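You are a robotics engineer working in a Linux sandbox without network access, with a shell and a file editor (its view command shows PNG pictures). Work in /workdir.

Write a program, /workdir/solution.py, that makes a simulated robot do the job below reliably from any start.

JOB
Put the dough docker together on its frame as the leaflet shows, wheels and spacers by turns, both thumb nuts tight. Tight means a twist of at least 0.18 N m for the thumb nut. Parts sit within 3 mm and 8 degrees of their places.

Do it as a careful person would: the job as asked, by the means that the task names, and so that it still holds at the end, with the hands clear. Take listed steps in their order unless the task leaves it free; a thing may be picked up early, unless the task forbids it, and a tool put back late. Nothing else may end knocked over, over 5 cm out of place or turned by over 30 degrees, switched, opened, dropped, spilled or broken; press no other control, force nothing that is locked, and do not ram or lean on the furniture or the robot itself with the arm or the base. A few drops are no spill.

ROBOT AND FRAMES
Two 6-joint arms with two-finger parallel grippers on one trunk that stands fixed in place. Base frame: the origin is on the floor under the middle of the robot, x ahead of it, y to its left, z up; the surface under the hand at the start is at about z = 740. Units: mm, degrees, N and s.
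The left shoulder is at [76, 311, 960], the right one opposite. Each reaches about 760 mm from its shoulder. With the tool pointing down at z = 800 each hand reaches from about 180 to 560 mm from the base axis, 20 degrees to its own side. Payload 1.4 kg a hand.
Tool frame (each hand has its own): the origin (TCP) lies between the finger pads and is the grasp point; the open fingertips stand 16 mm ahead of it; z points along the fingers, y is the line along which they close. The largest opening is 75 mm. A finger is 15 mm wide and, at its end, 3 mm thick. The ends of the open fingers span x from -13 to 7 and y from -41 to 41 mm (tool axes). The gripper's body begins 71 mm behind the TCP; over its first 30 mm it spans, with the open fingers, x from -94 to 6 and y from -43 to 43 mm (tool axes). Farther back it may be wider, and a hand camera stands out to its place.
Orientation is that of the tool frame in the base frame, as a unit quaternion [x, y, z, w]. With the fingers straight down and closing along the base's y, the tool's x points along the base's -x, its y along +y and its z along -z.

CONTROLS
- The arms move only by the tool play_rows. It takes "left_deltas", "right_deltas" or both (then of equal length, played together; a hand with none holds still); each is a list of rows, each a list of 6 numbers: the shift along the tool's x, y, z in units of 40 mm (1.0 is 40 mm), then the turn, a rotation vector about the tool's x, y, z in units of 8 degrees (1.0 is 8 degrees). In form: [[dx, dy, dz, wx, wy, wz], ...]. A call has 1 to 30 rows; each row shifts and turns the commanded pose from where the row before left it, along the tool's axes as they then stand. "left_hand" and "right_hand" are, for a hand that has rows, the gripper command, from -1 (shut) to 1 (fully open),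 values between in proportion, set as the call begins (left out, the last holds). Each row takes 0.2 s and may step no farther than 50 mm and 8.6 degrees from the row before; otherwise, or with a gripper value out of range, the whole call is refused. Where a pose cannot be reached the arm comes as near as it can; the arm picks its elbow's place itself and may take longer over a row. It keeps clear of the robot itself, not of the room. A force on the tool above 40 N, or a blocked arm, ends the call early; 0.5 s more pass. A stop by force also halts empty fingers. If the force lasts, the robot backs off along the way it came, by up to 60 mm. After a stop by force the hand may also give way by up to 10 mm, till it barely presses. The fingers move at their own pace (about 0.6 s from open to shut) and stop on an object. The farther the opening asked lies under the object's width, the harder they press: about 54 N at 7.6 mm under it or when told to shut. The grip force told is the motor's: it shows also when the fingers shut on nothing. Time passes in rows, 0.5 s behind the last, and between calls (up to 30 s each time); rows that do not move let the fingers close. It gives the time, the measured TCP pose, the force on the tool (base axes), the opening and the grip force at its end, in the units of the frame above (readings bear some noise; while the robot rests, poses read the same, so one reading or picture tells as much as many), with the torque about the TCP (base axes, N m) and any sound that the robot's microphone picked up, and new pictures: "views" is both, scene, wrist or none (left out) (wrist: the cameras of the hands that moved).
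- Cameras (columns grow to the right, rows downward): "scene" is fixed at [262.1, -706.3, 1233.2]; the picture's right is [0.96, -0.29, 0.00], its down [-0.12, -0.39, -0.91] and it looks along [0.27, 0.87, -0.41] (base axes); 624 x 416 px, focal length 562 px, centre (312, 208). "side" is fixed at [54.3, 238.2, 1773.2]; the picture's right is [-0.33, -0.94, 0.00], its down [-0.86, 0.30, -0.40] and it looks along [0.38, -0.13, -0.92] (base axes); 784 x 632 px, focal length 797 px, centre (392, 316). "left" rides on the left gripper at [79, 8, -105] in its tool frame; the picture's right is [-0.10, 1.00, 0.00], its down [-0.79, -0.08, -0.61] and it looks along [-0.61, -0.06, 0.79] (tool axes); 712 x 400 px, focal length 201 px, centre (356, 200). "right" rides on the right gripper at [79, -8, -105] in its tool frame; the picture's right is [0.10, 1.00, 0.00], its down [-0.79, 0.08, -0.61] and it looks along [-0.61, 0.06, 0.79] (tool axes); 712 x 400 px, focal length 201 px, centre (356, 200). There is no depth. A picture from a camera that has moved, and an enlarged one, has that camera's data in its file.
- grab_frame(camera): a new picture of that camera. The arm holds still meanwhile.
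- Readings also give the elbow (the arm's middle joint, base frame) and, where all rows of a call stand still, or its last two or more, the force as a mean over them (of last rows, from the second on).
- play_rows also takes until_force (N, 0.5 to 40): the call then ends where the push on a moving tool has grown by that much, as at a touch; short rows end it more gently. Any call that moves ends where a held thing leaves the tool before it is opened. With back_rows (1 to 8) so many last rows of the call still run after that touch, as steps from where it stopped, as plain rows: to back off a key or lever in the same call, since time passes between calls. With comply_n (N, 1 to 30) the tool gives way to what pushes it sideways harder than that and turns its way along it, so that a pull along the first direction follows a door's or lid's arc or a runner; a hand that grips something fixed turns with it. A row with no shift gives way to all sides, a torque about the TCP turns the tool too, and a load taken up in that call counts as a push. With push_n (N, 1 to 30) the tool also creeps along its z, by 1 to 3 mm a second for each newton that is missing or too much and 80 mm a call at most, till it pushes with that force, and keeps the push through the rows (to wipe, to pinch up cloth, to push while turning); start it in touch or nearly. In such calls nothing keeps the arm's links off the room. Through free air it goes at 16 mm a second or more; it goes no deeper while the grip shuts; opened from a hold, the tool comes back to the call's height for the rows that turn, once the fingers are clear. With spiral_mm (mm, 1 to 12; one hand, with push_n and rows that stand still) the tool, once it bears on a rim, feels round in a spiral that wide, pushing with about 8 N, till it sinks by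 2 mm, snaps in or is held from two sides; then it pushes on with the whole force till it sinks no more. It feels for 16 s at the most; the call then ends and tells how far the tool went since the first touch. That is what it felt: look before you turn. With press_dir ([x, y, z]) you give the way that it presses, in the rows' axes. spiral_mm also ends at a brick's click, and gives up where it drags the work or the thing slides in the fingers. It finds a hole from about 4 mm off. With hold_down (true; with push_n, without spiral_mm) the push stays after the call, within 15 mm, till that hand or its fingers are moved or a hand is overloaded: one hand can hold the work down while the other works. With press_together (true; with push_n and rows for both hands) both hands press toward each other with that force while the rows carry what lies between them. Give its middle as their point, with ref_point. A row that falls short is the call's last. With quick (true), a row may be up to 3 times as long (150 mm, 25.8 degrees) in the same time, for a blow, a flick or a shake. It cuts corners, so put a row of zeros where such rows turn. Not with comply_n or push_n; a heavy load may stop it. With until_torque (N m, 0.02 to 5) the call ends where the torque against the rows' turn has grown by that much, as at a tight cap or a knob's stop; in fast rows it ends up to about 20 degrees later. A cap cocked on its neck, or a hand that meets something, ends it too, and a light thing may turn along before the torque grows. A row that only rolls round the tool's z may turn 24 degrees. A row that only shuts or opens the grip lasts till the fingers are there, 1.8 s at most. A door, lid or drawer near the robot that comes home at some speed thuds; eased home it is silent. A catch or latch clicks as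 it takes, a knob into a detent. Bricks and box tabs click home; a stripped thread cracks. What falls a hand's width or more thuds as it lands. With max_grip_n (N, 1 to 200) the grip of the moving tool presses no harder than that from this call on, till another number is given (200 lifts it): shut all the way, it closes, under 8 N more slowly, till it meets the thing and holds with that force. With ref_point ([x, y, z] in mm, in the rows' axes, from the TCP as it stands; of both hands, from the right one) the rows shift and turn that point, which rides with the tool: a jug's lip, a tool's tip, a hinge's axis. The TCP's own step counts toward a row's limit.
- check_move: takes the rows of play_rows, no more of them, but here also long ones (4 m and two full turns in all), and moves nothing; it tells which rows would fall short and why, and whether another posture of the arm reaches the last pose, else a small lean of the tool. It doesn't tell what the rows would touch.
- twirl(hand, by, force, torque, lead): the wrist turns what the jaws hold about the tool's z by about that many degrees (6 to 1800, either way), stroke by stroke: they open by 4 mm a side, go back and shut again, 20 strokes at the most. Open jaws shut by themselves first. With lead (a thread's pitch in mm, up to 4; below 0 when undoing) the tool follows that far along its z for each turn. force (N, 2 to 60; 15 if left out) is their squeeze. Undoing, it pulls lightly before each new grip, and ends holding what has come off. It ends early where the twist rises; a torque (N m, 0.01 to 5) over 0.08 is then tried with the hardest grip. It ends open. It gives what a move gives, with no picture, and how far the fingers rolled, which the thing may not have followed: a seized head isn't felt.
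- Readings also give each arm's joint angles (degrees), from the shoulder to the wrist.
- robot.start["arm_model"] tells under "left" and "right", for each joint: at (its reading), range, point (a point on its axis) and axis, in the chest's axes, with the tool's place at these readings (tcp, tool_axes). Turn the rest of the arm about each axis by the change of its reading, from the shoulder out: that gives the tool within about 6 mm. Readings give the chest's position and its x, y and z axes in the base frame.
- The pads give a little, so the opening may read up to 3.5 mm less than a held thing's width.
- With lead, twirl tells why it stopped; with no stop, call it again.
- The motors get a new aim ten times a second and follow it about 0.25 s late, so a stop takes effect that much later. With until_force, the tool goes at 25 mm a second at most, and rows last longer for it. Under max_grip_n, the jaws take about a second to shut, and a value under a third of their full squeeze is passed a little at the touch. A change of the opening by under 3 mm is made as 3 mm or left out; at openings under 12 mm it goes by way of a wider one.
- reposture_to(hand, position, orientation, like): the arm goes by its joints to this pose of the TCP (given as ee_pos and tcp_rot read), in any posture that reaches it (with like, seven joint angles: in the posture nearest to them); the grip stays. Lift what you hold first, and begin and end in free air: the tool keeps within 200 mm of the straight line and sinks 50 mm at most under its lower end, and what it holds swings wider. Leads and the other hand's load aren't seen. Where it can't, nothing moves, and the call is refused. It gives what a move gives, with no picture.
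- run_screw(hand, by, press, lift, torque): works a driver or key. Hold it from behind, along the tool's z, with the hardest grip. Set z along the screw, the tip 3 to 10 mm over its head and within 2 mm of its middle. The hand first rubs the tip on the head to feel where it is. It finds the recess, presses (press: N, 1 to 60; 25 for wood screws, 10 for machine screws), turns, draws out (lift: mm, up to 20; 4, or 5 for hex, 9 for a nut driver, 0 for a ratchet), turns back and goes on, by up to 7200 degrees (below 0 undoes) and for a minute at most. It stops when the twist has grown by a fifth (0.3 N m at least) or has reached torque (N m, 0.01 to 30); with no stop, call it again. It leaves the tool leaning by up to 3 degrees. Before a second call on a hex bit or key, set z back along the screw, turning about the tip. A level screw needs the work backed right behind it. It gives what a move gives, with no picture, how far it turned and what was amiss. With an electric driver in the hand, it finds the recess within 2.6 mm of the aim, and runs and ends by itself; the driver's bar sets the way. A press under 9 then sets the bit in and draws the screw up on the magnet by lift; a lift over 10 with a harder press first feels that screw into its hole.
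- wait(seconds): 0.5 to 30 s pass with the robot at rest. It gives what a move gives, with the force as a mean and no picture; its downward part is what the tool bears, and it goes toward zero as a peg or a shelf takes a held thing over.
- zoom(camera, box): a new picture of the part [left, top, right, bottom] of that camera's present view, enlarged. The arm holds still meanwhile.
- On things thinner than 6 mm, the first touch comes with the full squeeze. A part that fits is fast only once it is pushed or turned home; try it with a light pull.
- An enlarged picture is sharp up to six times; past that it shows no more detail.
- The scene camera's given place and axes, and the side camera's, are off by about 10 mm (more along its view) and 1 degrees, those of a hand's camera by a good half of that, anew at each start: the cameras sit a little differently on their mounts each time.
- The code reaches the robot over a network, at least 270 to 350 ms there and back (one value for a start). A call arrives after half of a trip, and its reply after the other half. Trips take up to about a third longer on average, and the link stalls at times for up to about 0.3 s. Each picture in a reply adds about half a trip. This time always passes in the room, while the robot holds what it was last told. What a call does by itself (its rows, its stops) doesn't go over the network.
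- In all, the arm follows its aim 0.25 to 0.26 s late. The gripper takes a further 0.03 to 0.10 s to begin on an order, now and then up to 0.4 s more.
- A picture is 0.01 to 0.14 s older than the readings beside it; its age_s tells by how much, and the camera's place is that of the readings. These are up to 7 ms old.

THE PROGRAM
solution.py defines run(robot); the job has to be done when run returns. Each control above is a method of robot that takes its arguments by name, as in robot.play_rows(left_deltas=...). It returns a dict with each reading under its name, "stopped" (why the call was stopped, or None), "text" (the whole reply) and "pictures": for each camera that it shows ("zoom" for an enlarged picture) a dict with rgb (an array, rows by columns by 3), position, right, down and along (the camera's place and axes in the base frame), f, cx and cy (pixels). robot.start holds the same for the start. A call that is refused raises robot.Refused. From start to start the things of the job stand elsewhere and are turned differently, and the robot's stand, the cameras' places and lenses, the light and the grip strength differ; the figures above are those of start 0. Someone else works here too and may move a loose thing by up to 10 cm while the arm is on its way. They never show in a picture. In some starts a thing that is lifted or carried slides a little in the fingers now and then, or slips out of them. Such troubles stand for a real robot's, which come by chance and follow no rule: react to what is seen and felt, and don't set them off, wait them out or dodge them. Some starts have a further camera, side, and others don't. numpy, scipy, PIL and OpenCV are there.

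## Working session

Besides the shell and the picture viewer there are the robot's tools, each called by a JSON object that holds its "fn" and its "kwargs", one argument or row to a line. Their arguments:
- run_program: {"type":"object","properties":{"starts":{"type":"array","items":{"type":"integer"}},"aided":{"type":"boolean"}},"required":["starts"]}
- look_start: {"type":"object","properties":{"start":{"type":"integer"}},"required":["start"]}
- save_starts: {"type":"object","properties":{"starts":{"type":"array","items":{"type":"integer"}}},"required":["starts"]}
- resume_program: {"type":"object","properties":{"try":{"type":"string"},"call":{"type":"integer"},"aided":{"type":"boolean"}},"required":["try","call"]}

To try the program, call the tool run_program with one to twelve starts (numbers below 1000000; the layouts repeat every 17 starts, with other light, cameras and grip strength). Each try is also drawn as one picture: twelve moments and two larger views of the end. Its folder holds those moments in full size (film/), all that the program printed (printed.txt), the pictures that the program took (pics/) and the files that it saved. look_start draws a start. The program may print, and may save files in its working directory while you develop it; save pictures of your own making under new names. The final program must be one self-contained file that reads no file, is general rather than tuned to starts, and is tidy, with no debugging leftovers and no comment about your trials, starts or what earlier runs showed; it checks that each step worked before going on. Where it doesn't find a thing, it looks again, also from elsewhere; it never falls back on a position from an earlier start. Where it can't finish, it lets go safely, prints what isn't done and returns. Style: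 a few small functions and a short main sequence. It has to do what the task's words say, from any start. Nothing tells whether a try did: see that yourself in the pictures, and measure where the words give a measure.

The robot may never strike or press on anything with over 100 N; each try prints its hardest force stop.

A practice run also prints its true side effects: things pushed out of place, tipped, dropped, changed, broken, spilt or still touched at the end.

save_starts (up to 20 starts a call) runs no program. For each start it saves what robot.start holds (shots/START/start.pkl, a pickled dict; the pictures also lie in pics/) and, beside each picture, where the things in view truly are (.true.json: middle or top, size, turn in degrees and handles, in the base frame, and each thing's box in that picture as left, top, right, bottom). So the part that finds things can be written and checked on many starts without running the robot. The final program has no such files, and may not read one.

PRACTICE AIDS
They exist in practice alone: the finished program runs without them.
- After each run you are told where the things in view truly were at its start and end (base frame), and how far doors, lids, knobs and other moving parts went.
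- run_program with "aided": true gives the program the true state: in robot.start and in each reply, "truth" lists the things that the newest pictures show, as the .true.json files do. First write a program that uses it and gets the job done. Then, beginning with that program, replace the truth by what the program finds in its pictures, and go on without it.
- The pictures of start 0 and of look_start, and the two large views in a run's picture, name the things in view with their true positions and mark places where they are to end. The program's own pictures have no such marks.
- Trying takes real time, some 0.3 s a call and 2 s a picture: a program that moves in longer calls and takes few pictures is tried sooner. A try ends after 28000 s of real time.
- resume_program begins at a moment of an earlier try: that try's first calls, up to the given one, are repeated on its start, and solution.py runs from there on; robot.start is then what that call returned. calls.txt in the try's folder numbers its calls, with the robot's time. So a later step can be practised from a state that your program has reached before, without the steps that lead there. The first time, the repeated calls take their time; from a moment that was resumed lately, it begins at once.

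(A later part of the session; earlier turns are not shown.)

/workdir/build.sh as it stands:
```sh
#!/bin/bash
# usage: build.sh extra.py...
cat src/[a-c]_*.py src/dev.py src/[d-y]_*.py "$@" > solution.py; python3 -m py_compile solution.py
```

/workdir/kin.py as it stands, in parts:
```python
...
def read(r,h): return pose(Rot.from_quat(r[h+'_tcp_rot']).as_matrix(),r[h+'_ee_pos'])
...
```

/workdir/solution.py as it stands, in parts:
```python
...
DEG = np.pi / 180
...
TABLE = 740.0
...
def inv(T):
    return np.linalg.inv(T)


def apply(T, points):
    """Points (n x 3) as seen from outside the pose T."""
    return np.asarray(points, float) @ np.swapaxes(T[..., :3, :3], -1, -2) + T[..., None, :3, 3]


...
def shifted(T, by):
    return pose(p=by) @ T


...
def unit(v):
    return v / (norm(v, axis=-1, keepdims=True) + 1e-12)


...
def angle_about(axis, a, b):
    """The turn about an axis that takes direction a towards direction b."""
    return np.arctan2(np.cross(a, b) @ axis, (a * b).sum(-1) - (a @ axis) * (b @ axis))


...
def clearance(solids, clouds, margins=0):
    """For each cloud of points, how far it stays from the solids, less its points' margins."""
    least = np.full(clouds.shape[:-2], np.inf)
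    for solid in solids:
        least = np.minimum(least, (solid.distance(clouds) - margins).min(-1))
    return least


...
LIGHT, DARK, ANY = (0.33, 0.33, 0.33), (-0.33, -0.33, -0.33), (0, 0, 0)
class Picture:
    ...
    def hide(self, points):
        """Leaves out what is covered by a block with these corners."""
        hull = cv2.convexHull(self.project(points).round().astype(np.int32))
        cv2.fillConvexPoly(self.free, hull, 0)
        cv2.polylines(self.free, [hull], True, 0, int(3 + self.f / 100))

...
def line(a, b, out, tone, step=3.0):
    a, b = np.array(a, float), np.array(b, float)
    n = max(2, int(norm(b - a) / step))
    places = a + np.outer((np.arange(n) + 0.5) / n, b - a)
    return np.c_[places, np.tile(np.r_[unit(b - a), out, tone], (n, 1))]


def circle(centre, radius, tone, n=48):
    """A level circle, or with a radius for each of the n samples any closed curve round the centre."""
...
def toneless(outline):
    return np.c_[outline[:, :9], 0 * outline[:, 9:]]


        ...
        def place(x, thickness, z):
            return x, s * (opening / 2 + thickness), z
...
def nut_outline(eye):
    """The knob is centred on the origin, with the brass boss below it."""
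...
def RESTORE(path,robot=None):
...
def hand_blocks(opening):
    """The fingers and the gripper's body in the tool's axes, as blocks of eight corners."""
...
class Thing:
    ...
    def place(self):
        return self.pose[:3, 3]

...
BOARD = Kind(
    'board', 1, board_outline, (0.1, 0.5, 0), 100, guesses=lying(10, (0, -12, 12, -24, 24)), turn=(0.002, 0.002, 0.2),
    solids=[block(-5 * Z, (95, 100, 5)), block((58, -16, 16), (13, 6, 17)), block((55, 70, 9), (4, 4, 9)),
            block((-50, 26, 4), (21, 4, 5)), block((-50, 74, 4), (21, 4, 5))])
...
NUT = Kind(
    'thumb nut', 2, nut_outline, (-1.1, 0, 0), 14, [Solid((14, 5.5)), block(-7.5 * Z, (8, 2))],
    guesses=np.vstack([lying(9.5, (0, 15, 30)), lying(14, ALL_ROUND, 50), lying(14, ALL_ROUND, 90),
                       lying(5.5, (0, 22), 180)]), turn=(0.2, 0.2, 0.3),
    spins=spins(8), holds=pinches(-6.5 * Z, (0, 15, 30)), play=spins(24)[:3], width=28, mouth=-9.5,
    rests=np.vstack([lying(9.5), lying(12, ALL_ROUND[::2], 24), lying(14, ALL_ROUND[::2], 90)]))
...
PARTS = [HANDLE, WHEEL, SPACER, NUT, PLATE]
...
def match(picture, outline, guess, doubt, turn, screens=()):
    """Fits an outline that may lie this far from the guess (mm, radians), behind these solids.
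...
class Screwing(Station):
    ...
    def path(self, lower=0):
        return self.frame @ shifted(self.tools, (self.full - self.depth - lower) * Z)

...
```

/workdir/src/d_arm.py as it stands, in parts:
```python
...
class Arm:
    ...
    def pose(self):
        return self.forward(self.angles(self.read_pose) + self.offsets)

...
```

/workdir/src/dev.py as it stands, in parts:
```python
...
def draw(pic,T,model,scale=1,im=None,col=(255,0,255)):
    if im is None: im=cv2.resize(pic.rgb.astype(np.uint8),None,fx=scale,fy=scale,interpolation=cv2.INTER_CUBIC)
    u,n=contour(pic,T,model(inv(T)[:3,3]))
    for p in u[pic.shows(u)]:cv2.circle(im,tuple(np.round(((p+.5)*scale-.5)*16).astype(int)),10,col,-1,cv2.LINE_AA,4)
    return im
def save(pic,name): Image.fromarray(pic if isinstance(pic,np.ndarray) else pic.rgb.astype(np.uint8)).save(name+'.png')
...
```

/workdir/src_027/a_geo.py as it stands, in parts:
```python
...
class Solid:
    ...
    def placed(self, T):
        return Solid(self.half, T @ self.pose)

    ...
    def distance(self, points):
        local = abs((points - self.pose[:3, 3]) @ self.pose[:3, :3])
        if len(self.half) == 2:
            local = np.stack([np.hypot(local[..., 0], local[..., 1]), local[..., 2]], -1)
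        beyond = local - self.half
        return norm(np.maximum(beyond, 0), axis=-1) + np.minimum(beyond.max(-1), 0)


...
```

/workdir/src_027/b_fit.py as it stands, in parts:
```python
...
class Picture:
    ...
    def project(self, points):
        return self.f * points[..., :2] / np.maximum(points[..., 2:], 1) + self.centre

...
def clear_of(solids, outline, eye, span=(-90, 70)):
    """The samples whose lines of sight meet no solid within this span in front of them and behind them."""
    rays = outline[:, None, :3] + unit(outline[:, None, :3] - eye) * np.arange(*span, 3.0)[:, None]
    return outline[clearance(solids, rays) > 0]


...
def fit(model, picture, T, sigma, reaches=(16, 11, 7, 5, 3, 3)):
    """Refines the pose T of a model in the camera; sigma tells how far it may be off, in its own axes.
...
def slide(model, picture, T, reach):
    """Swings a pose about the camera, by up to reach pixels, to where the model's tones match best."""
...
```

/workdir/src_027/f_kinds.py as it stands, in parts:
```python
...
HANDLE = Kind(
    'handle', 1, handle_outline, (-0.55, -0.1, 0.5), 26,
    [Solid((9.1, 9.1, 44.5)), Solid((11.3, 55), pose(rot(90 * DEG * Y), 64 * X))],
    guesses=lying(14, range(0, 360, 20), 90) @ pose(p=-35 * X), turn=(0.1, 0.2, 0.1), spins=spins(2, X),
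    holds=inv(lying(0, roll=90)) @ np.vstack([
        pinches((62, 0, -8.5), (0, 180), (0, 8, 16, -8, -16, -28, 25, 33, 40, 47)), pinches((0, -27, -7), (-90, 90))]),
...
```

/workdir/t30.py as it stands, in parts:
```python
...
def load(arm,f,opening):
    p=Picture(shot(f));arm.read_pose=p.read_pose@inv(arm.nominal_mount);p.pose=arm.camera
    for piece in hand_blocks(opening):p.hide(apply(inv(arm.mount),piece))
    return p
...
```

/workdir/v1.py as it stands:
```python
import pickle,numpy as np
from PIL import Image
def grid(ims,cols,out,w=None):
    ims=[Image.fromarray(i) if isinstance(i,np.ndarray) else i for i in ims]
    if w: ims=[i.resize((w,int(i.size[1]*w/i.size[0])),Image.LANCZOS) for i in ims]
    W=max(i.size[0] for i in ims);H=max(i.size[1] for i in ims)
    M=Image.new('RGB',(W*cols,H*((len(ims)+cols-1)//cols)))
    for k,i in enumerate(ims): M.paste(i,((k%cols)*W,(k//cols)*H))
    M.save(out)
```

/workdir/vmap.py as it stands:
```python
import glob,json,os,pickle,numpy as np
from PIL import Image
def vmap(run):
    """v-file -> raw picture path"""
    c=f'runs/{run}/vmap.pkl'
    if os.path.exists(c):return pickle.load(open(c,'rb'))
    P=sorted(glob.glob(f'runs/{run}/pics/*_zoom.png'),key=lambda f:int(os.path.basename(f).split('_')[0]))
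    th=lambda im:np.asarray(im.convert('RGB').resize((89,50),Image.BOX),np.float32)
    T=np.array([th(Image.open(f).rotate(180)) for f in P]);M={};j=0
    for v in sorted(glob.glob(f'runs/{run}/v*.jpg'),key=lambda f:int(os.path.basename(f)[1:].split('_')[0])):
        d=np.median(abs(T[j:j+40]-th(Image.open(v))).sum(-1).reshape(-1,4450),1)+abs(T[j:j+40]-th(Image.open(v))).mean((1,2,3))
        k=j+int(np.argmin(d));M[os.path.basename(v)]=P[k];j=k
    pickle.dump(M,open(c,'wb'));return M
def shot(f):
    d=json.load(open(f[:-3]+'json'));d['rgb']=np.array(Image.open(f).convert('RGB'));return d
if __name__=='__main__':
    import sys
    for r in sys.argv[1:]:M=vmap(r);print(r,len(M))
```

View /workdir/a.png

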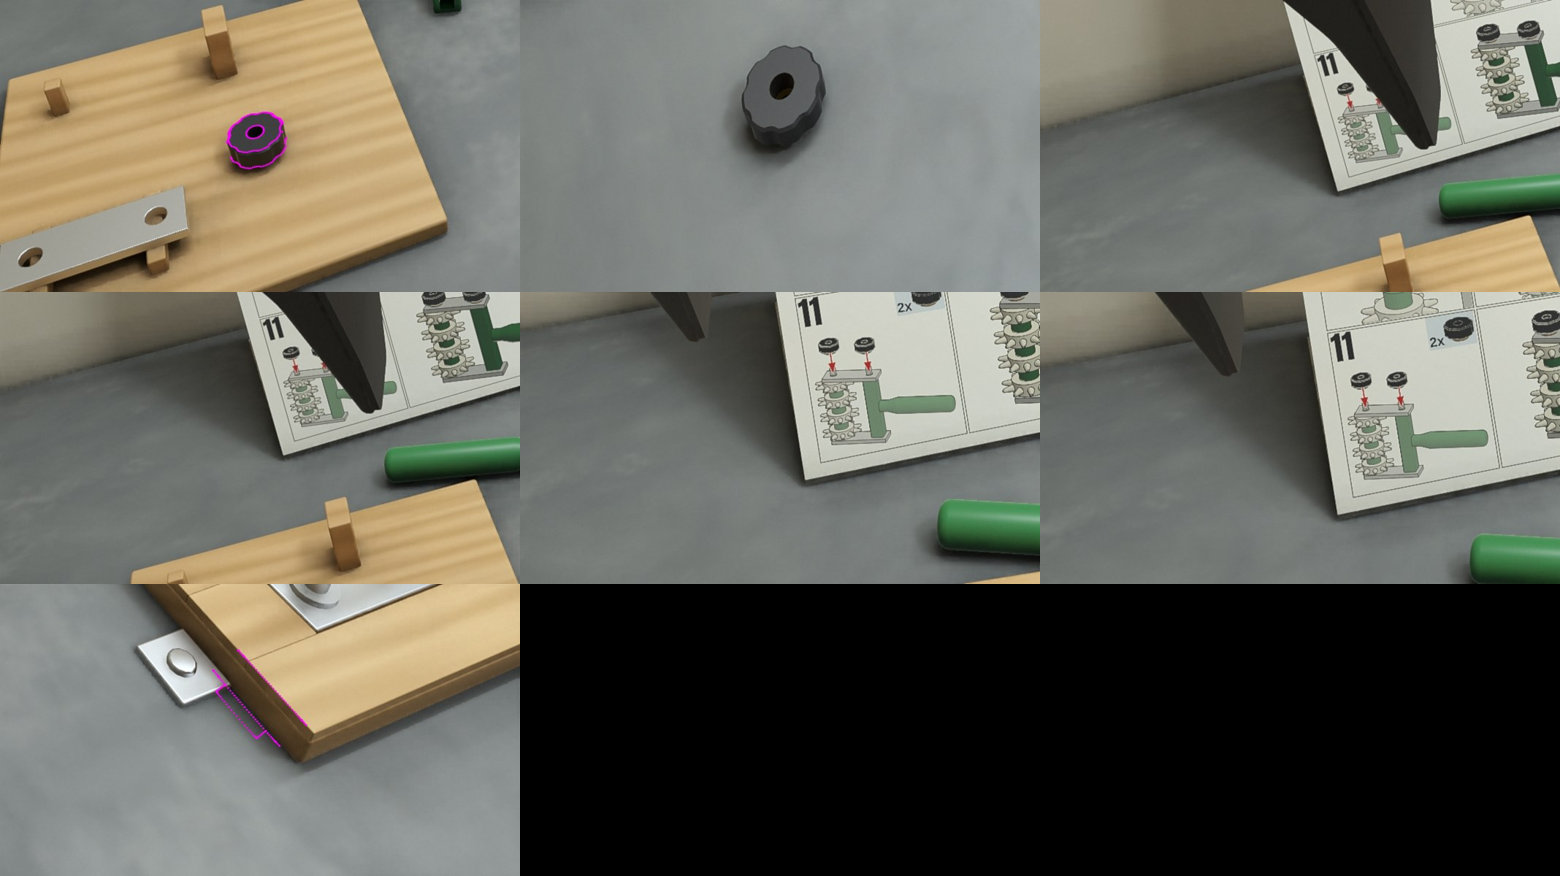

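```bash
cd /workdir; cat dump.py; cat t10.py | head -20; ls runs | awk -F_ '{print $1}' | sort | uniq -c | tail -20 | tr '\n' ' '; ls shots | tr '\n' ' '; ls runs/012_start0 | head -30 | tr '\n' ' '; ls -d runs/027* runs/013* runs/019* runs/012* | tr '\n' ' '
```

```text
import json,glob,pickle
for s in range(17):
    seen={}
    for f in sorted(glob.glob(f'shots/{s}/pics/*.true.json')):
        for t in json.load(open(f))['things']:
            seen[(t['name'],tuple(t.get('centre',t.get('top',[]))))]=t
    print('--- start',s)
    for k in sorted(seen):
        t=seen[k]
        if any(w in t['name'] for w in ['wheel','spacer','docker','plate','nut']):
            print('  ',t['name'],t.get('centre'),t['size'],'yaw',t['yaw'],'tilt',t['tilt'],t['foot_top_z'], {k:v for k,v in t.items() if k not in ('name','centre','size','yaw','tilt','foot_top_z','box')} or '')
    print('   other:',sorted(set(k[0] for k in seen if not any(w in k[0] for w in ['wheel','spacer','docker','plate','nut']))))
from solution import *
from v1 import grid
import json,glob
def true_things(s):
    seen={}
    for f in sorted(glob.glob(f'/workdir/shots/{s}/pics/*.true.json')):
        for t in json.load(open(f))['things']: seen[(t['name'],tuple(t.get('centre',t.get('top',[]))))]=t
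    return list(seen.values())
if __name__=='__main__':
  for s in (0,1,9,13):
    st=pickle.load(open(f'runs/007_start{s}/state.pkl','rb'));tt=true_things(s);nest=st['nest'];ims=[]
    for e in [e for e in pickle.load(open(f'runs/007_start{s}/log.pkl','rb')) if e['kind']=='survey']:
        p=revive(e['pic'])
        for b in hand_blocks(75):p.hide(apply(inv(st['arms'][e['side']]['mount']),b))
        ims.append((p.rgb*(.6+.4*p.free[...,None])+40*(1-p.free[...,None])).astype(np.uint8)[::-1,::-1])
        if len(ims) not in(1,2,3,5,7):continue
        out=[]
        for k in [NEST,BOARD]+PARTS:
            P,sc=patches(p,k,(230,nest[1,3]-290),(nest[0,3]+250,nest[1,3]+500))
            c=np.array([t['centre'] for t in tt if k.name in t['name']]).reshape(-1,3)
      2 008       2 009       3 010       2 011      10 012       4 013       1 014       1 015       1 016       1 017       1 018       4 019       1 020       1 021       1 022       1 023       1 024       1 025       1 026      10 027 0 1 10 11 12 13 14 15 16 2 3 4 5 6 7 8 9 calls.txt cp_survey.pkl film film.png log.txt pics printed.txt solution.py v001_id_frame.jpg v002_id_frame.jpg v003_id_leafl.jpg v004_id_board.jpg v005_id_handl.jpg v006_id_wheel.jpg v007_id_wheel.jpg v008_id_wheel.jpg v009_id_wheel.jpg v010_id_wheel.jpg v011_id_wheel.jpg v012_id_space.jpg v013_id_space.jpg v014_id_thumb.jpg v015_id_thumb.jpg v016_id_side .jpg v017_id_wheel.jpg v018_id_wheel.jpg v019_id_space.jpg runs/012_start0 runs/012_start1 runs/012_start10 runs/012_start12 runs/012_start13 runs/012_start14 runs/012_start15 runs/012_start16 runs/012_start4 runs/012_start9 runs/013_start11 runs/013_start2 runs/013_start3 runs/013_start7 runs/019_start14 runs/019_start5 runs/019_start6 runs/019_start8 runs/027_start1 runs/027_start12 runs/027_start14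 runs/027_start15 runs/027_start2 runs/027_start3 runs/027_start4 runs/027_start6 runs/027_start7 runs/027_start8 
```

```bash
cd /workdir; cat runs/027_start3/pics/$(ls runs/027_start3/pics | grep zoom.json | head -1); echo; cat > idset.py <<'EOF'
# dataset of identify calls
exec(open('solution.py').read())
from vmap import *
import re,sys
def true_things(s):
    seen={}
    for f in sorted(glob.glob(f'/workdir/shots/{s}/pics/*.true.json')):
        for t in json.load(open(f))['things']: seen[(t['name'],tuple(t.get('centre',t.get('top',[]))))]=t
    return list(seen.values())
D=[]
for r in sorted(glob.glob('runs/0[12][2379]_start*')):
    run=os.path.basename(r)
    if run[:3] not in('012','013','019','027') or not os.path.exists(r+'/cp_survey.pkl'):continue
    M=vmap(run);V=[v for v in M if '_id_' in v];k=0;side=None;phase='nest';tt=true_things(int(run.split('start')[1])%17)
    for l in open(r+'/log.txt'):
        if l.startswith('view'):side=l.split()[1];phase='survey'
        if l.startswith('plan'):side={'l':'left','r':'right'}[l.split()[2]] if l.split()[2] in 'lr' else None;phase='revise'
        m=re.match(r'  identify (.*?) \[(.*?)\] ([\d.]+) (None|\[.*\])',l)
        if m:
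            v=V[k];k+=1;name=m[1];assert name[:5].strip() in v,(run,v,l)
            if phase=='nest' or side is None or name in('leaflet','board'):continue
            spot=np.array(m[2].split(),float);c=[t for t in tt if name in t['name']]
            t=min(c,key=lambda t:norm(np.array(t['centre'][:2])-spot))
            D.append(dict(run=run,v=v,f=M[v],side=side,phase=phase,name=name,spot=spot,old=float(m[3]),got=None if m[4]=='None' else np.array(m[4][1:-1].split(),float),true=t,dist=norm(np.array(t['centre'][:2])-spot)))
pickle.dump(D,open('idset.pkl','wb'))
import collections
print(collections.Counter((d['name'],d['phase'],d['dist']<(60 if d['name']=='handle' else 30)) for d in D))
EOF
./build.sh; time python3 idset.py
```

```text
{"position": [186.0, 251.6, 1108.0], "right": [0.5065, 0.8616, 0.0352], "down": [0.4115, -0.2773, 0.8683], "along": [0.7578, -0.4252, -0.4949], "f": 201.1, "cx": 356.0, "cy": 200.0, "age_s": 0.025}
Counter({('wheel', 'survey', np.True_): 109, ('spacer', 'survey', np.True_): 83, ('wheel', 'revise', np.True_): 63, ('thumb nut', 'survey', np.True_): 56, ('wheel', 'survey', np.False_): 53, ('spacer', 'revise', np.True_): 49, ('side plate', 'survey', np.True_): 37, ('handle', 'revise', np.False_): 35, ('thumb nut', 'survey', np.False_): 33, ('side plate', 'survey', np.False_): 26, ('side plate', 'revise', np.True_): 23, ('thumb nut', 'revise', np.True_): 23, ('handle', 'survey', np.True_): 22, ('handle', 'revise', np.True_): 17, ('spacer', 'survey', np.False_): 12, ('handle', 'survey', np.False_): 10, ('wheel', 'revise', np.False_): 5, ('spacer', 'revise', np.False_): 3, ('side plate', 'revise', np.False_): 1})
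real	0m34.913s
user	0m29.993s
sys	0m0.638s
```

```bash
cd /workdir; cat > t32.py <<'EOF'
exec(open('solution.py').read())
from vmap import *
import sys
D=pickle.load(open('idset.pkl','rb'));K={k.name:k for k in PARTS};B={}
def load(d):
    b=B.get(d['run']) or B.setdefault(d['run'],RESTORE(f"runs/{d['run']}/cp_survey.pkl"));arm=b.arms[d['side']=='right']
    p=Picture(shot(d['f']));arm.read_pose=p.read_pose@inv(arm.nominal_mount);p.pose=arm.camera;kind=K[d['name']]
    for piece in hand_blocks(75 if d['phase']=='survey' else kind.opening):p.hide(apply(inv(arm.mount),piece))
    spot=np.r_[d['spot'],TABLE]
    screens=[s for t in b.things if t.kind is not BOARD and (t.kind is not kind or norm(t.place[:2]-spot[:2])>45) and (d['phase']=='survey' or not t.loose) for s in t.solids]
    return b,p,kind,spot,(6+.4*kind.radius if d['phase']=='survey' else 22),screens
def nut2(eye):
    lobes = 13.95 - 0.77 * np.maximum(0, np.cos(np.arange(96) * 30 * DEG) + 0.06)
    rim=circle(0*Z,lobes,DARK,96)[:,:3];a=angle_about(Z,-eye*[1,1,0],rim-eye*[1,1,0])
    sides=[line(rim[k]-4.5*Z,rim[k]+4.5*Z,unit(rim[k]),DARK,.9) for k in(a.argmin(),a.argmax())]*int(norm(eye[:2])>20+abs(eye[2])/3)
    return np.vstack([nut_outline(eye)]+sides)
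def ident(p,kind,outline,spot,doubt,screens,polish,all_=False):
    best=(None,0,0)
    for guess in shifted(kind.guesses,spot):
        T,s=match(p,outline,guess,doubt,kind.turn,screens);s2=s
        if polish and s>.3:T,s2=match(p,lambda e:toneless(outline(e)),T,4,np.minimum(kind.turn,.1),screens)
        if s2>best[1]+.02 and -25<apply(T,kind.hull)[:,2].min()-TABLE<45:best=(T,s2,s)
        if best[1]>(.9 if polish else .82):break
    return best
if __name__=='__main__':
  name=sys.argv[1];R=[];t0=time.time()
  for d in [d for d in D if d['name']==name][::int(sys.argv[2])]:
    b,p,kind,spot,doubt,screens=load(d)
    o=nut2 if kind is NUT else kind.outline
    T,s,s1=ident(p,kind,o,spot,doubt,screens,True)
    true=d['dist']<30
    print(d['run'],d['v'][:4],d['phase'][:3],'TRUE ' if true else 'false','old %.2f new %.2f toned %.2f'%(d['old'],s,s1),None if T is None else (T[:3,3]-d['true']['centre'] if true else T[:3,3]),None if T is None else 'tilt %d/%d'%(np.degrees(np.arccos(T[2,2])),d['true']['tilt']),'cl %.0f'%clearance(screens,apply(T,kind.hull)) if T is not None else '',flush=True)
  print(time.time()-t0)
EOF
timeout 560 python3 t32.py 'thumb nut' 1 > o1.txt; sort -k4,4 -k8,8n o1.txt
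```

```text
149.40621995925903
027_start2 v016 sur TRUE  old 0.91 new 0.49 toned 0.41 [-4.72 -0.12 13.36] tilt 45/0 cl 107
012_start10 v016 sur TRUE  old 0.55 new 0.53 toned 0.36 [-6.2   8.74 15.87] tilt 53/0 cl 40
027_start3 v012 sur TRUE  old 0.58 new 0.59 toned 0.51 [-6.35  6.1  14.33] tilt 2/0 cl 107
027_start12 v172 rev TRUE  old 0.58 new 0.66 toned 0.58 [-2.83 -6.78  0.4 ] tilt 4/0 cl 89
027_start14 v142 rev TRUE  old 0.61 new 0.69 toned 0.56 [-18.79  15.21   5.7 ] tilt 1/0 cl 159
027_start6 v030 rev TRUE  old 0.63 new 0.69 toned 0.62 [-0.27  7.63  4.33] tilt 4/0 cl 52
027_start7 v206 rev TRUE  old 0.61 new 0.69 toned 0.59 [16.14  8.5   3.77] tilt 5/0 cl 58
027_start6 v026 rev TRUE  old 0.62 new 0.70 toned 0.61 [-1.69  7.71  4.52] tilt 4/0 cl 53
027_start6 v032 rev TRUE  old 0.64 new 0.70 toned 0.62 [-0.37  7.8   4.19] tilt 4/0 cl 52
027_start1 v427 rev TRUE  old 0.73 new 0.71 toned 0.66 [-11.81  -6.66   6.23] tilt 1/0 cl 212
027_start6 v028 rev TRUE  old 0.64 new 0.71 toned 0.67 [-0.26  7.37  4.21] tilt 4/0 cl 52
027_start7 v176 rev TRUE  old 0.66 new 0.72 toned 0.60 [12.88  6.89  3.69] tilt 4/0 cl 64
027_start8 v158 rev TRUE  old 0.64 new 0.72 toned 0.66 [ 3.36 -3.84  8.03] tilt 4/0 cl 189
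012_start9 v013 sur TRUE  old 0.76 new 0.75 toned 0.63 [-20.66   1.62   8.33] tilt 20/56 cl 63
019_start5 v015 sur TRUE  old 0.67 new 0.76 toned 0.71 [-15.35   4.56   5.28] tilt 2/0 cl 33
012_start10 v041 sur TRUE  old 0.67 new 0.77 toned 0.71 [-0.23  3.54 -0.53] tilt 4/0 cl 47
012_start14 v012 sur TRUE  old 0.72 new 0.81 toned 0.74 [-10.73  16.66   0.02] tilt 0/0 cl 26
013_start7 v015 sur TRUE  old 0.73 new 0.81 toned 0.73 [ 7.41 11.16  2.35] tilt 3/0 cl 49
019_start14 v012 sur TRUE  old 0.76 new 0.83 toned 0.73 [-7.16 16.87 -3.17] tilt 0/0 cl 29
027_start7 v015 sur TRUE  old 0.74 new 0.83 toned 0.76 [ 6.99 10.97  2.83] tilt 3/0 cl 49
012_start9 v014 sur TRUE  old 0.74 new 0.84 toned 0.76 [-4.72 -2.89 -2.26] tilt 0/0 cl 44
027_start2 v015 sur TRUE  old 0.76 new 0.84 toned 0.77 [ 1.88  1.87 -0.55] tilt 0/0 cl 39
012_start13 v015 sur TRUE  old 0.81 new 0.85 toned 0.83 [ 0.83  9.08 -0.07] tilt 0/0 cl 67
019_start5 v016 sur TRUE  old 0.79 new 0.85 toned 0.77 [-6.15  0.92 -0.83] tilt 1/0 cl 40
027_start14 v014 sur TRUE  old 0.75 new 0.85 toned 0.76 [-9.67 15.14 -0.34] tilt 0/0 cl 26
012_start1 v013 sur TRUE  old 0.76 new 0.86 toned 0.77 [-6.22  0.13  1.94] tilt 44/45 cl 52
027_start1 v013 sur TRUE  old 0.74 new 0.86 toned 0.75 [-6.22  0.06  1.73] tilt 44/45 cl 52
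027_start8 v015 sur TRUE  old 0.85 new 0.86 toned 0.68 [-1.18 -5.32  1.13] tilt 0/0 cl 14
027_start8 v157 rev TRUE  old 0.65 new 0.86 toned 0.64 [ 1.96 -1.87  8.39] tilt 0/0 cl 192
019_start14 v014 sur TRUE  old 0.87 new 0.87 toned 0.87 [-11.74  10.07   3.1 ] tilt 1/0 cl 139
012_start15 v014 sur TRUE  old 0.83 new 0.88 toned 0.84 [ 3.12 -4.24 -1.21] tilt 0/0 cl 42
013_start2 v013 sur TRUE  old 0.78 new 0.88 toned 0.80 [ 2.43  1.36 -0.11] tilt 0/0 cl 39
019_start8 v015 sur TRUE  old 0.85 new 0.88 toned 0.84 [-1.08 -5.25  1.28] tilt 0/0 cl 14
027_start6 v059 sur TRUE  old 0.85 new 0.88 toned 0.81 [-4.18  6.32 -1.61] tilt 0/0 cl 2
027_start8 v203 rev TRUE  old 0.75 new 0.88 toned 0.78 [-2.76 -6.8   1.16] tilt 0/0 cl 221
012_start10 v015 sur TRUE  old 0.83 new 0.89 toned 0.84 [ 0.41 11.18  1.78] tilt 0/0 cl 39
012_start13 v014 sur TRUE  old 0.87 new 0.89 toned 0.87 [0.42 6.83 2.31] tilt 0/0 cl 65
012_start15 v015 sur TRUE  old 0.83 new 0.89 toned 0.83 [ 1.76 -2.96 -0.64] tilt 0/0 cl 40
019_start6 v013 sur TRUE  old 0.83 new 0.89 toned 0.81 [-3.6   6.18 -1.19] tilt 0/0 cl 1
027_start12 v016 sur TRUE  old 0.78 new 0.89 toned 0.73 [ 0.1  -8.61 -0.68] tilt 0/0 cl 89
027_start12 v201 sur TRUE  old 0.78 new 0.89 toned 0.80 [-0.09 -6.04 -0.26] tilt 0/0 cl 91
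027_start12 v202 rev TRUE  old 0.61 new 0.89 toned 0.57 [-2.47 -6.07  1.2 ] tilt 0/0 cl 90
027_start2 v163 rev TRUE  old 0.74 new 0.89 toned 0.76 [ 0.21 -1.57 -0.92] tilt 0/0 cl 169
027_start6 v060 rev TRUE  old 0.61 new 0.89 toned 0.58 [-2.14  9.89  7.17] tilt 0/0 cl 121
027_start7 v178 rev TRUE  old 0.63 new 0.89 toned 0.64 [14.33  5.61  4.19] tilt 0/0 cl 62
019_start8 v013 sur TRUE  old 0.85 new 0.90 toned 0.85 [-0.03 -6.39  0.84] tilt 0/0 cl 24
012_start1 v015 sur TRUE  old 0.83 new 0.91 toned 0.84 [-5.08  0.11  2.46] tilt 0/0 cl 29
012_start16 v017 sur TRUE  old 0.81 new 0.91 toned 0.82 [-2.8   7.75 -0.06] tilt 13/14 cl -1
013_start11 v014 sur TRUE  old 0.86 new 0.91 toned 0.88 [-12.6    2.92   0.77] tilt 0/0 cl 73
013_start11 v015 sur TRUE  old 0.87 new 0.91 toned 0.73 [-11.63   1.47   2.  ] tilt 0/0 cl 28
027_start3 v011 sur TRUE  old 0.85 new 0.91 toned 0.86 [ 1.6   8.31 -0.37] tilt 0/0 cl 29
027_start6 v013 sur TRUE  old 0.85 new 0.91 toned 0.82 [-4.31  6.63 -1.34] tilt 0/0 cl 2
027_start6 v058 rev TRUE  old 0.58 new 0.91 toned 0.55 [-2.48 10.51  7.11] tilt 0/0 cl 122
027_start7 v016 sur TRUE  old 0.86 new 0.91 toned 0.87 [11.18  6.05  0.68] tilt 0/0 cl 26
027_start7 v207 rev TRUE  old 0.79 new 0.91 toned 0.80 [17.56  5.4   4.05] tilt 0/0 cl 59
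027_start8 v014 sur TRUE  old 0.86 new 0.91 toned 0.87 [-0.14 -6.45  0.64] tilt 0/0 cl 24
012_start0 v014 sur TRUE  old 0.86 new 0.92 toned 0.85 [-3.25  9.3  -1.42] tilt 89/90 cl 15
013_start2 v020 sur TRUE  old 0.85 new 0.92 toned 0.85 [-0.31  3.01  2.75] tilt 1/0 cl 111
013_start3 v011 sur TRUE  old 0.84 new 0.92 toned 0.85 [ 1.47  8.59 -0.67] tilt 0/0 cl 30
019_start6 v014 sur TRUE  old 0.84 new 0.92 toned 0.86 [-2.92  5.57  0.35] tilt 0/0 cl 53
027_start1 v015 sur TRUE  old 0.84 new 0.92 toned 0.86 [-5.15  0.07  2.38] tilt 0/0 cl 29
027_start12 v015 sur TRUE  old 0.88 new 0.92 toned 0.87 [-1.27 -5.04  3.62] tilt 0/0 cl 94
027_start3 v190 rev TRUE  old 0.64 new 0.92 toned 0.69 [-0.83  7.02 -0.25] tilt 0/0 cl 157
027_start8 v159 rev TRUE  old 0.83 new 0.92 toned 0.85 [ 3.03 -1.88  7.64] tilt 0/0 cl 191
012_start0 v015 sur TRUE  old 0.84 new 0.93 toned 0.85 [-3.85  6.24  2.14] tilt 0/0 cl 62
012_start12 v015 sur TRUE  old 0.88 new 0.93 toned 0.88 [-0.75 -4.97  3.  ] tilt 0/0 cl 94
012_start12 v016 sur TRUE  old 0.79 new 0.93 toned 0.81 [-0.32 -8.66 -0.34] tilt 0/0 cl 89
013_start2 v014 sur TRUE  old 0.55 new 0.93 toned 0.34 [0.32 1.35 3.72] tilt 0/0 cl 109
013_start7 v016 sur TRUE  old 0.87 new 0.93 toned 0.88 [10.97  6.17  0.74] tilt 0/0 cl 26
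027_start3 v191 rev TRUE  old 0.80 new 0.93 toned 0.82 [-1.1   5.77 -0.5 ] tilt 0/0 cl 155
013_start3 v012 sur TRUE  old 0.85 new 0.94 toned 0.86 [-0.49  6.06  2.48] tilt 0/0 cl 100
027_start4 v015 sur TRUE  old 0.86 new 0.94 toned 0.88 [-5.13 20.56  2.75] tilt 0/0 cl 56
027_start6 v014 sur TRUE  old 0.87 new 0.94 toned 0.84 [-3.2   5.88 -0.02] tilt 0/0 cl 53
027_start12 v173 rev TRUE  old 0.78 new 0.95 toned 0.62 [-3.27 -4.13  1.47] tilt 0/0 cl 219
027_start3 v192 rev TRUE  old 0.80 new 0.96 toned 0.69 [-1.04  5.45 -0.18] tilt 0/0 cl 155
027_start4 v014 sur TRUE  old 0.85 new 0.96 toned 0.86 [-6.78 16.33  1.63] tilt 51/51 cl 56
012_start16 v019 sur TRUE  old 0.86 new 0.97 toned 0.87 [-1.35  5.37  1.09] tilt 0/0 cl 32
012_start14 v020 sur TRUE  old 0.94 new 1.00 toned 0.94 [-12.69  10.98   3.45] tilt 0/0 cl 140
027_start14 v023 sur TRUE  old 0.94 new 1.00 toned 0.94 [-12.45  10.48   3.35] tilt 0/0 cl 140
012_start16 v018 sur false old 0.55 new 0.00 toned 0.00 None None 
027_start3 v013 sur false old 0.58 new 0.14 toned 0.14 [782.02 235.19 738.02] tilt 7/0 cl -1
012_start14 v014 sur false old 0.55 new 0.24 toned 0.24 [434.32 464.01 759.44] tilt 49/0 cl 122
027_start14 v016 sur false old 0.58 new 0.24 toned 0.24 [438.33 459.42 750.9 ] tilt 5/0 cl 117
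012_start10 v035 sur false old 0.55 new 0.30 toned 0.30 [795.86 186.08 762.12] tilt 68/0 cl 4
027_start3 v014 sur false old 0.58 new 0.33 toned 0.50 [741.83 225.57 746.2 ] tilt 89/0 cl -1
012_start10 v024 sur false old 0.55 new 0.42 toned 0.36 [576.39 110.37 762.93] tilt 48/0 cl -9
027_start8 v013 sur false old 0.58 new 0.45 toned 0.32 [309.6  159.44 757.26] tilt 52/0 cl -10
012_start10 v026 sur false old 0.55 new 0.47 toned 0.47 [789.82 184.08 752.17] tilt 71/0 cl 3
019_start8 v014 sur false old 0.55 new 0.49 toned 0.38 [310.48 164.86 758.39] tilt 90/0 cl -10
012_start10 v017 sur false old 0.55 new 0.50 toned 0.38 [563.26  93.83 760.14] tilt 58/0 cl -4
012_start14 v013 sur false old 0.55 new 0.50 toned 0.31 [770.63 236.4  738.68] tilt 94/0 cl 1
013_start2 v019 sur false old 0.55 new 0.50 toned 0.44 [ 438.83 -325.1   748.75] tilt 13/0 cl -2
012_start14 v018 sur false old 0.55 new 0.51 toned 0.31 [430.26  46.47 750.93] tilt 48/0 cl -6
012_start10 v025 sur false old 0.55 new 0.53 toned 0.31 [718.4  169.52 753.33] tilt 83/0 cl 1
012_start10 v034 sur false old 0.55 new 0.56 toned 0.37 [713.62 165.91 752.02] tilt 96/0 cl -2
012_start10 v033 sur false old 0.55 new 0.57 toned 0.44 [564.87  94.21 760.65] tilt 44/0 cl -8
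027_start14 v022 sur false old 0.58 new 0.58 toned 0.30 [424.2   40.88 752.64] tilt 55/0 cl -7
027_start3 v021 sur false old 0.58 new 0.59 toned 0.47 [788.37 228.46 753.21] tilt 89/0 cl -4
027_start1 v014 sur false old 0.58 new 0.60 toned 0.35 [515.36 351.38 752.41] tilt 6/0 cl -10
012_start1 v014 sur false old 0.55 new 0.63 toned 0.30 [508.35 351.75 754.99] tilt 51/0 cl -2
013_start2 v018 sur false old 0.55 new 0.63 toned 0.51 [739.87 127.17 754.09] tilt 95/0 cl -1
013_start11 v013 sur false old 0.55 new 0.65 toned 0.50 [539.82 374.83 758.95] tilt 46/0 cl -6
027_start14 v015 sur false old 0.58 new 0.65 toned 0.48 [777.28 226.14 750.05] tilt 89/0 cl -4
013_start2 v015 sur false old 0.55 new 0.66 toned 0.37 [733.29 115.97 746.11] tilt 33/0 cl -2
027_start3 v022 sur false old 0.66 new 0.67 toned 0.52 [482.11  22.16 749.44] tilt 54/0 cl -3
027_start14 v021 sur false old 0.58 new 0.68 toned 0.31 [773.41 228.73 745.72] tilt 90/0 cl -1
027_start3 v020 sur false old 0.58 new 0.70 toned 0.48 [747.37 230.29 743.73] tilt 89/0 cl 1
012_start14 v017 sur false old 0.55 new 0.74 toned 0.47 [770.28 229.55 749.36] tilt 90/0 cl -3
027_start14 v020 sur false old 0.58 new 0.74 toned 0.38 [746.96 229.87 742.29] tilt 90/0 cl 3
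012_start14 v019 sur false old 0.55 new 0.75 toned 0.58 [485.17  29.36 754.72] tilt 54/0 cl -7
013_start2 v017 sur false old 0.55 new 0.81 toned 0.31 [787.74 118.54 755.26] tilt 106/0 cl -10
019_start14 v013 sur false old 0.55 new 0.81 toned 0.51 [750.45 229.52 738.94] tilt 89/0 cl 0
```

```bash
cd /workdir; cat > t33.py <<'EOF'
from t32 import *
def match2(picture, outline, guess, doubt, turn, screens, mode):
    screens = [solid.placed(inv(guess)) for solid in screens if solid.distance(guess[:3, 3]) < 150]
    def model(eye):return clear_of(screens, outline(eye), eye, (-90, 0))
    T = inv(picture.pose) @ guess;eye=inv(T)[:3, 3];vis=len(model(eye))/len(outline(eye))
    if len(model(eye)) < 12:return guess, 0.0
    T[:3, 3] = slide(model, picture, T, picture.f * doubt / norm(T[:3, 3]))[:3, 3]
    sigma = np.r_[np.full(3, 0.6 * doubt), np.broadcast_to(turn, 3)]
    plain=lambda e:toneless(model(e))
    T, _, _ = fit(model if mode else plain, picture, T, sigma, (14, 9, 6))
    T, share, _ = fit(plain, picture, T, sigma, (5, 3, 3))
    eye=inv(T)[:3, 3];vis=len(model(eye))/len(outline(eye))
    return picture.pose @ T, share*min(1,vis/.7)
def ident2(p,kind,outline,spot,doubt,screens,mode):
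    best=(None,0)
    for guess in shifted(kind.guesses,spot):
        T,s=match2(p,outline,guess,doubt,kind.turn,screens,mode)
        if s>best[1]+.02 and -25<apply(T,kind.hull)[:,2].min()-TABLE<45:best=(T,s)
        if best[1]>.88:break
    return best
if __name__=='__main__':
  name=sys.argv[1];t0=time.time()
  for d in [d for d in D if d['name']==name][::int(sys.argv[2])]:
    b,p,kind,spot,doubt,screens=load(d)
    o=nut2 if kind is NUT else kind.outline
    true=d['dist']<(60 if kind is HANDLE else 30);out=[]
    for mode in(0,1):
        T,s=ident2(p,kind,o,spot,doubt,screens,mode)
        out+=['%.2f'%s,'-' if T is None else '%.0f/%d'%((T[:3,3]-d['true']['centre'])[2],np.degrees(np.arccos(T[2,2])))]
    print(d['run'],d['v'][:4],d['phase'][:3],'TRUE ' if true else 'false','old %.2f'%d['old'],*out,d['true']['tilt'],flush=True)
  print(time.time()-t0)
EOF
(timeout 560 python3 t33.py 'thumb nut' 1 > o1.txt) & (timeout 560 python3 t33.py 'wheel' 2 > o2.txt; timeout 300 python3 t33.py 'side plate' 1 > o3.txt) ; wait; for f in o1 o2 o3; do echo == $f; grep TRUE $f.txt | sort -k7,7n | head -16; echo; grep false $f.txt | sort -k7,7nr | head -8; tail -1 $f.txt; done
```

```text
== o1
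013_start2 v014 sur TRUE  old 0.55 0.41 15/60 0.44 10/62 0
012_start10 v016 sur TRUE  old 0.55 0.48 5/45 0.47 5/90 0
027_start2 v016 sur TRUE  old 0.91 0.49 16/55 0.48 16/55 0
027_start3 v012 sur TRUE  old 0.58 0.60 4/2 0.56 14/1 0
027_start12 v172 rev TRUE  old 0.58 0.67 0/4 0.66 0/4 0
027_start14 v142 rev TRUE  old 0.61 0.69 6/1 0.68 5/1 0
027_start6 v028 rev TRUE  old 0.64 0.69 5/179 0.70 4/4 0
027_start6 v026 rev TRUE  old 0.62 0.70 5/4 0.68 5/4 0
027_start6 v032 rev TRUE  old 0.64 0.70 4/4 0.68 4/4 0
027_start7 v206 rev TRUE  old 0.61 0.70 4/4 0.69 4/4 0
027_start6 v030 rev TRUE  old 0.63 0.71 4/4 0.67 4/4 0
027_start8 v158 rev TRUE  old 0.64 0.71 8/4 0.71 8/4 0
027_start1 v427 rev TRUE  old 0.73 0.72 6/1 0.72 6/1 0
012_start9 v013 sur TRUE  old 0.76 0.73 11/14 0.75 12/15 56
019_start5 v015 sur TRUE  old 0.67 0.75 5/2 0.75 5/2 0
012_start10 v041 sur TRUE  old 0.67 0.79 -1/4 0.79 -1/4 0

012_start14 v019 sur false old 0.55 0.79 0/54 0.69 -2/54 0
027_start14 v020 sur false old 0.58 0.70 -14/90 0.72 -13/90 0
027_start3 v022 sur false old 0.66 0.69 -4/53 0.66 -7/53 0
012_start10 v025 sur false old 0.55 0.63 -6/83 0.64 -5/83 0
013_start11 v013 sur false old 0.55 0.63 1/44 0.68 1/46 0
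019_start14 v013 sur false old 0.55 0.63 -14/45 0.70 -15/90 0
012_start14 v017 sur false old 0.55 0.62 -11/89 0.58 -11/89 0
027_start14 v021 sur false old 0.58 0.62 -12/89 0.63 -12/89 0
197.56768536567688
== o2
013_start2 v093 rev TRUE  old 0.55 0.39 19/3 0.33 21/0 0
012_start13 v017 sur TRUE  old 0.55 0.60 -4/0 0.61 -4/0 0
012_start12 v009 sur TRUE  old 0.55 0.62 -1/0 0.63 -1/0 0
012_start14 v009 sur TRUE  old 0.57 0.70 -2/0 0.70 -2/0 0
027_start14 v010 sur TRUE  old 0.58 0.70 -1/0 0.70 -1/0 0
012_start15 v007 sur TRUE  old 0.67 0.78 -3/0 0.78 -3/0 0
019_start6 v010 sur TRUE  old 0.63 0.78 -2/0 0.78 -2/0 0
027_start7 v018 sur TRUE  old 0.62 0.80 -2/0 0.80 -2/0 0
012_start9 v007 sur TRUE  old 0.73 0.81 0/0 0.80 0/0 0
019_start8 v006 sur TRUE  old 0.71 0.81 -2/0 0.81 -2/0 0
027_start3 v006 sur TRUE  old 0.70 0.81 -2/0 0.80 -2/0 0
012_start13 v006 sur TRUE  old 0.72 0.82 1/0 0.82 1/0 0
027_start14 v008 sur TRUE  old 0.69 0.82 -1/0 0.81 -1/0 0
027_start6 v007 sur TRUE  old 0.73 0.82 -0/0 0.83 -0/0 0
027_start8 v006 sur TRUE  old 0.74 0.82 -3/0 0.82 -3/0 0
012_start12 v007 sur TRUE  old 0.73 0.83 -1/0 0.83 -1/0 0

013_start2 v095 rev false old 0.76 0.91 -0/0 0.90 -0/0 0
027_start4 v074 rev false old 0.79 0.91 3/0 0.91 3/0 0
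013_start11 v070 rev false old 0.75 0.88 2/0 0.89 2/0 0
027_start12 v131 sur false old 0.73 0.81 -0/0 0.81 -0/0 0
019_start5 v010 sur false old 0.55 0.43 8/1 0.42 8/0 0
012_start10 v021 sur false old 0.55 0.40 4/0 0.40 5/3 0
027_start4 v008 sur false old 0.58 0.35 3/3 0.34 3/3 0
027_start2 v011 sur false old 0.58 0.33 5/1 0.32 5/1 0
64.52090072631836
== o3
019_start5 v021 sur TRUE  old 0.94 0.45 -2/1 0.45 -2/1 0
012_start10 v036 sur TRUE  old 0.55 0.53 -0/0 0.53 -0/0 0
027_start3 v015 sur TRUE  old 0.70 0.54 -0/0 0.54 -0/0 0
019_start6 v126 rev TRUE  old 0.60 0.55 0/1 0.55 0/1 0
013_start3 v018 sur TRUE  old 0.55 0.56 -2/0 0.56 -2/0 0
027_start3 v023 sur TRUE  old 0.70 0.56 -3/0 0.56 -3/0 0
027_start3 v155 rev TRUE  old 1.00 0.67 0/1 0.67 0/1 0
027_start6 v022 sur TRUE  old 0.70 0.67 3/0 0.67 3/0 0
019_start6 v128 rev TRUE  old 0.64 0.70 -12/2 0.70 -12/2 0
019_start6 v122 rev TRUE  old 0.64 0.71 -12/2 0.71 -12/2 0
019_start6 v130 rev TRUE  old 0.67 0.72 -13/0 0.72 -13/0 0
027_start6 v015 sur TRUE  old 0.70 0.72 8/0 0.72 8/0 0
019_start6 v124 rev TRUE  old 0.61 0.73 -12/2 0.73 -12/2 0
012_start1 v016 sur TRUE  old 0.94 0.90 -0/0 0.90 -0/0 0
027_start12 v021 sur TRUE  old 0.98 0.90 -3/1 0.90 -3/1 0
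027_start1 v016 sur TRUE  old 0.95 0.91 -1/0 0.91 -1/0 0

019_start6 v015 sur false old 0.70 0.58 10/0 0.58 10/0 0
019_start6 v121 rev false old 0.65 0.57 11/0 0.57 11/0 0
012_start10 v037 sur false old 0.55 0.53 -6/1 0.53 -6/1 0
027_start6 v017 sur false old 0.70 0.53 -18/0 0.53 -18/0 0
027_start3 v017 sur false old 0.70 0.52 2/1 0.52 2/1 0
027_start6 v024 sur false old 0.70 0.52 -8/0 0.52 -8/0 0
027_start12 v019 sur false old 0.70 0.49 -20/0 0.49 -20/0 0
027_start6 v020 sur false old 0.70 0.49 -13/0 0.49 -13/0 0
56.595327615737915
```

```bash
cd /workdir; cat > t34.py <<'EOF'
from t32 import *
ims=[]
for run,v in (('027_start6','v026'),('027_start3','v012'),('027_start2','v016')):
    d=next(d for d in D if d['run']==run and d['v'].startswith(v));b,p,kind,spot,doubt,screens=load(d)
    T=inv(p.pose)@shifted(kind.guesses[1],spot);row=[];Ts=[T.copy()]
    T[:3,3]=slide(nut2,p,T,p.f*doubt/norm(T[:3,3]))[:3,3];Ts.append(T.copy())
    sigma = np.r_[np.full(3, 0.6 * doubt), np.broadcast_to(kind.turn, 3)];pl=lambda e:toneless(nut2(e))
    T,s,_=fit(pl,p,T,sigma,(14,));Ts.append(T);T,s,_=fit(pl,p,T,sigma,(9,6,5,3,3));Ts.append(T)
    print([(p.pose@T)[:3,3] for T in Ts],s,d['true']['centre'],p.f,norm(T[:3,3]))
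    c=p.project(T[:3,3]).astype(int)*3
    for T in Ts:
        im=np.pad(draw(p,T,nut2,3),((300,300),(300,300),(0,0)));row.append(im[c[1]+300-220:c[1]+300+220,c[0]+300-220:c[0]+300+220][::-1,::-1])
    ims.append(np.hstack(row))
Image.fromarray(np.vstack(ims)).save('a.png')
EOF
python3 t34.py
```

```text
[array([427.04,  75.14, 749.5 ]), array([428.92,  75.01, 752.03]), array([427.96,  74.54, 753.03]), array([430.17,  75.65, 751.59])] 0.6956521739130435 [432.0, 68.0, 747.0] 511.6 159.44413083076324
[array([354.  , 253.55, 749.5 ]), array([354.36, 249.59, 749.64]), array([355.94, 249.28, 747.14]), array([357.34, 249.81, 744.83])] 0.3729508196721312 [364.0, 242.0, 747.0] 1205.9 399.4447155917619
[array([336.  , 297.97, 749.5 ]), array([342.07, 297.75, 751.99]), array([341.72, 297.65, 753.07]), array([339.96, 296.96, 756.3 ])] 0.3010752688172043 [348.0, 297.0, 747.0] 1205.9 382.9973206245487
```

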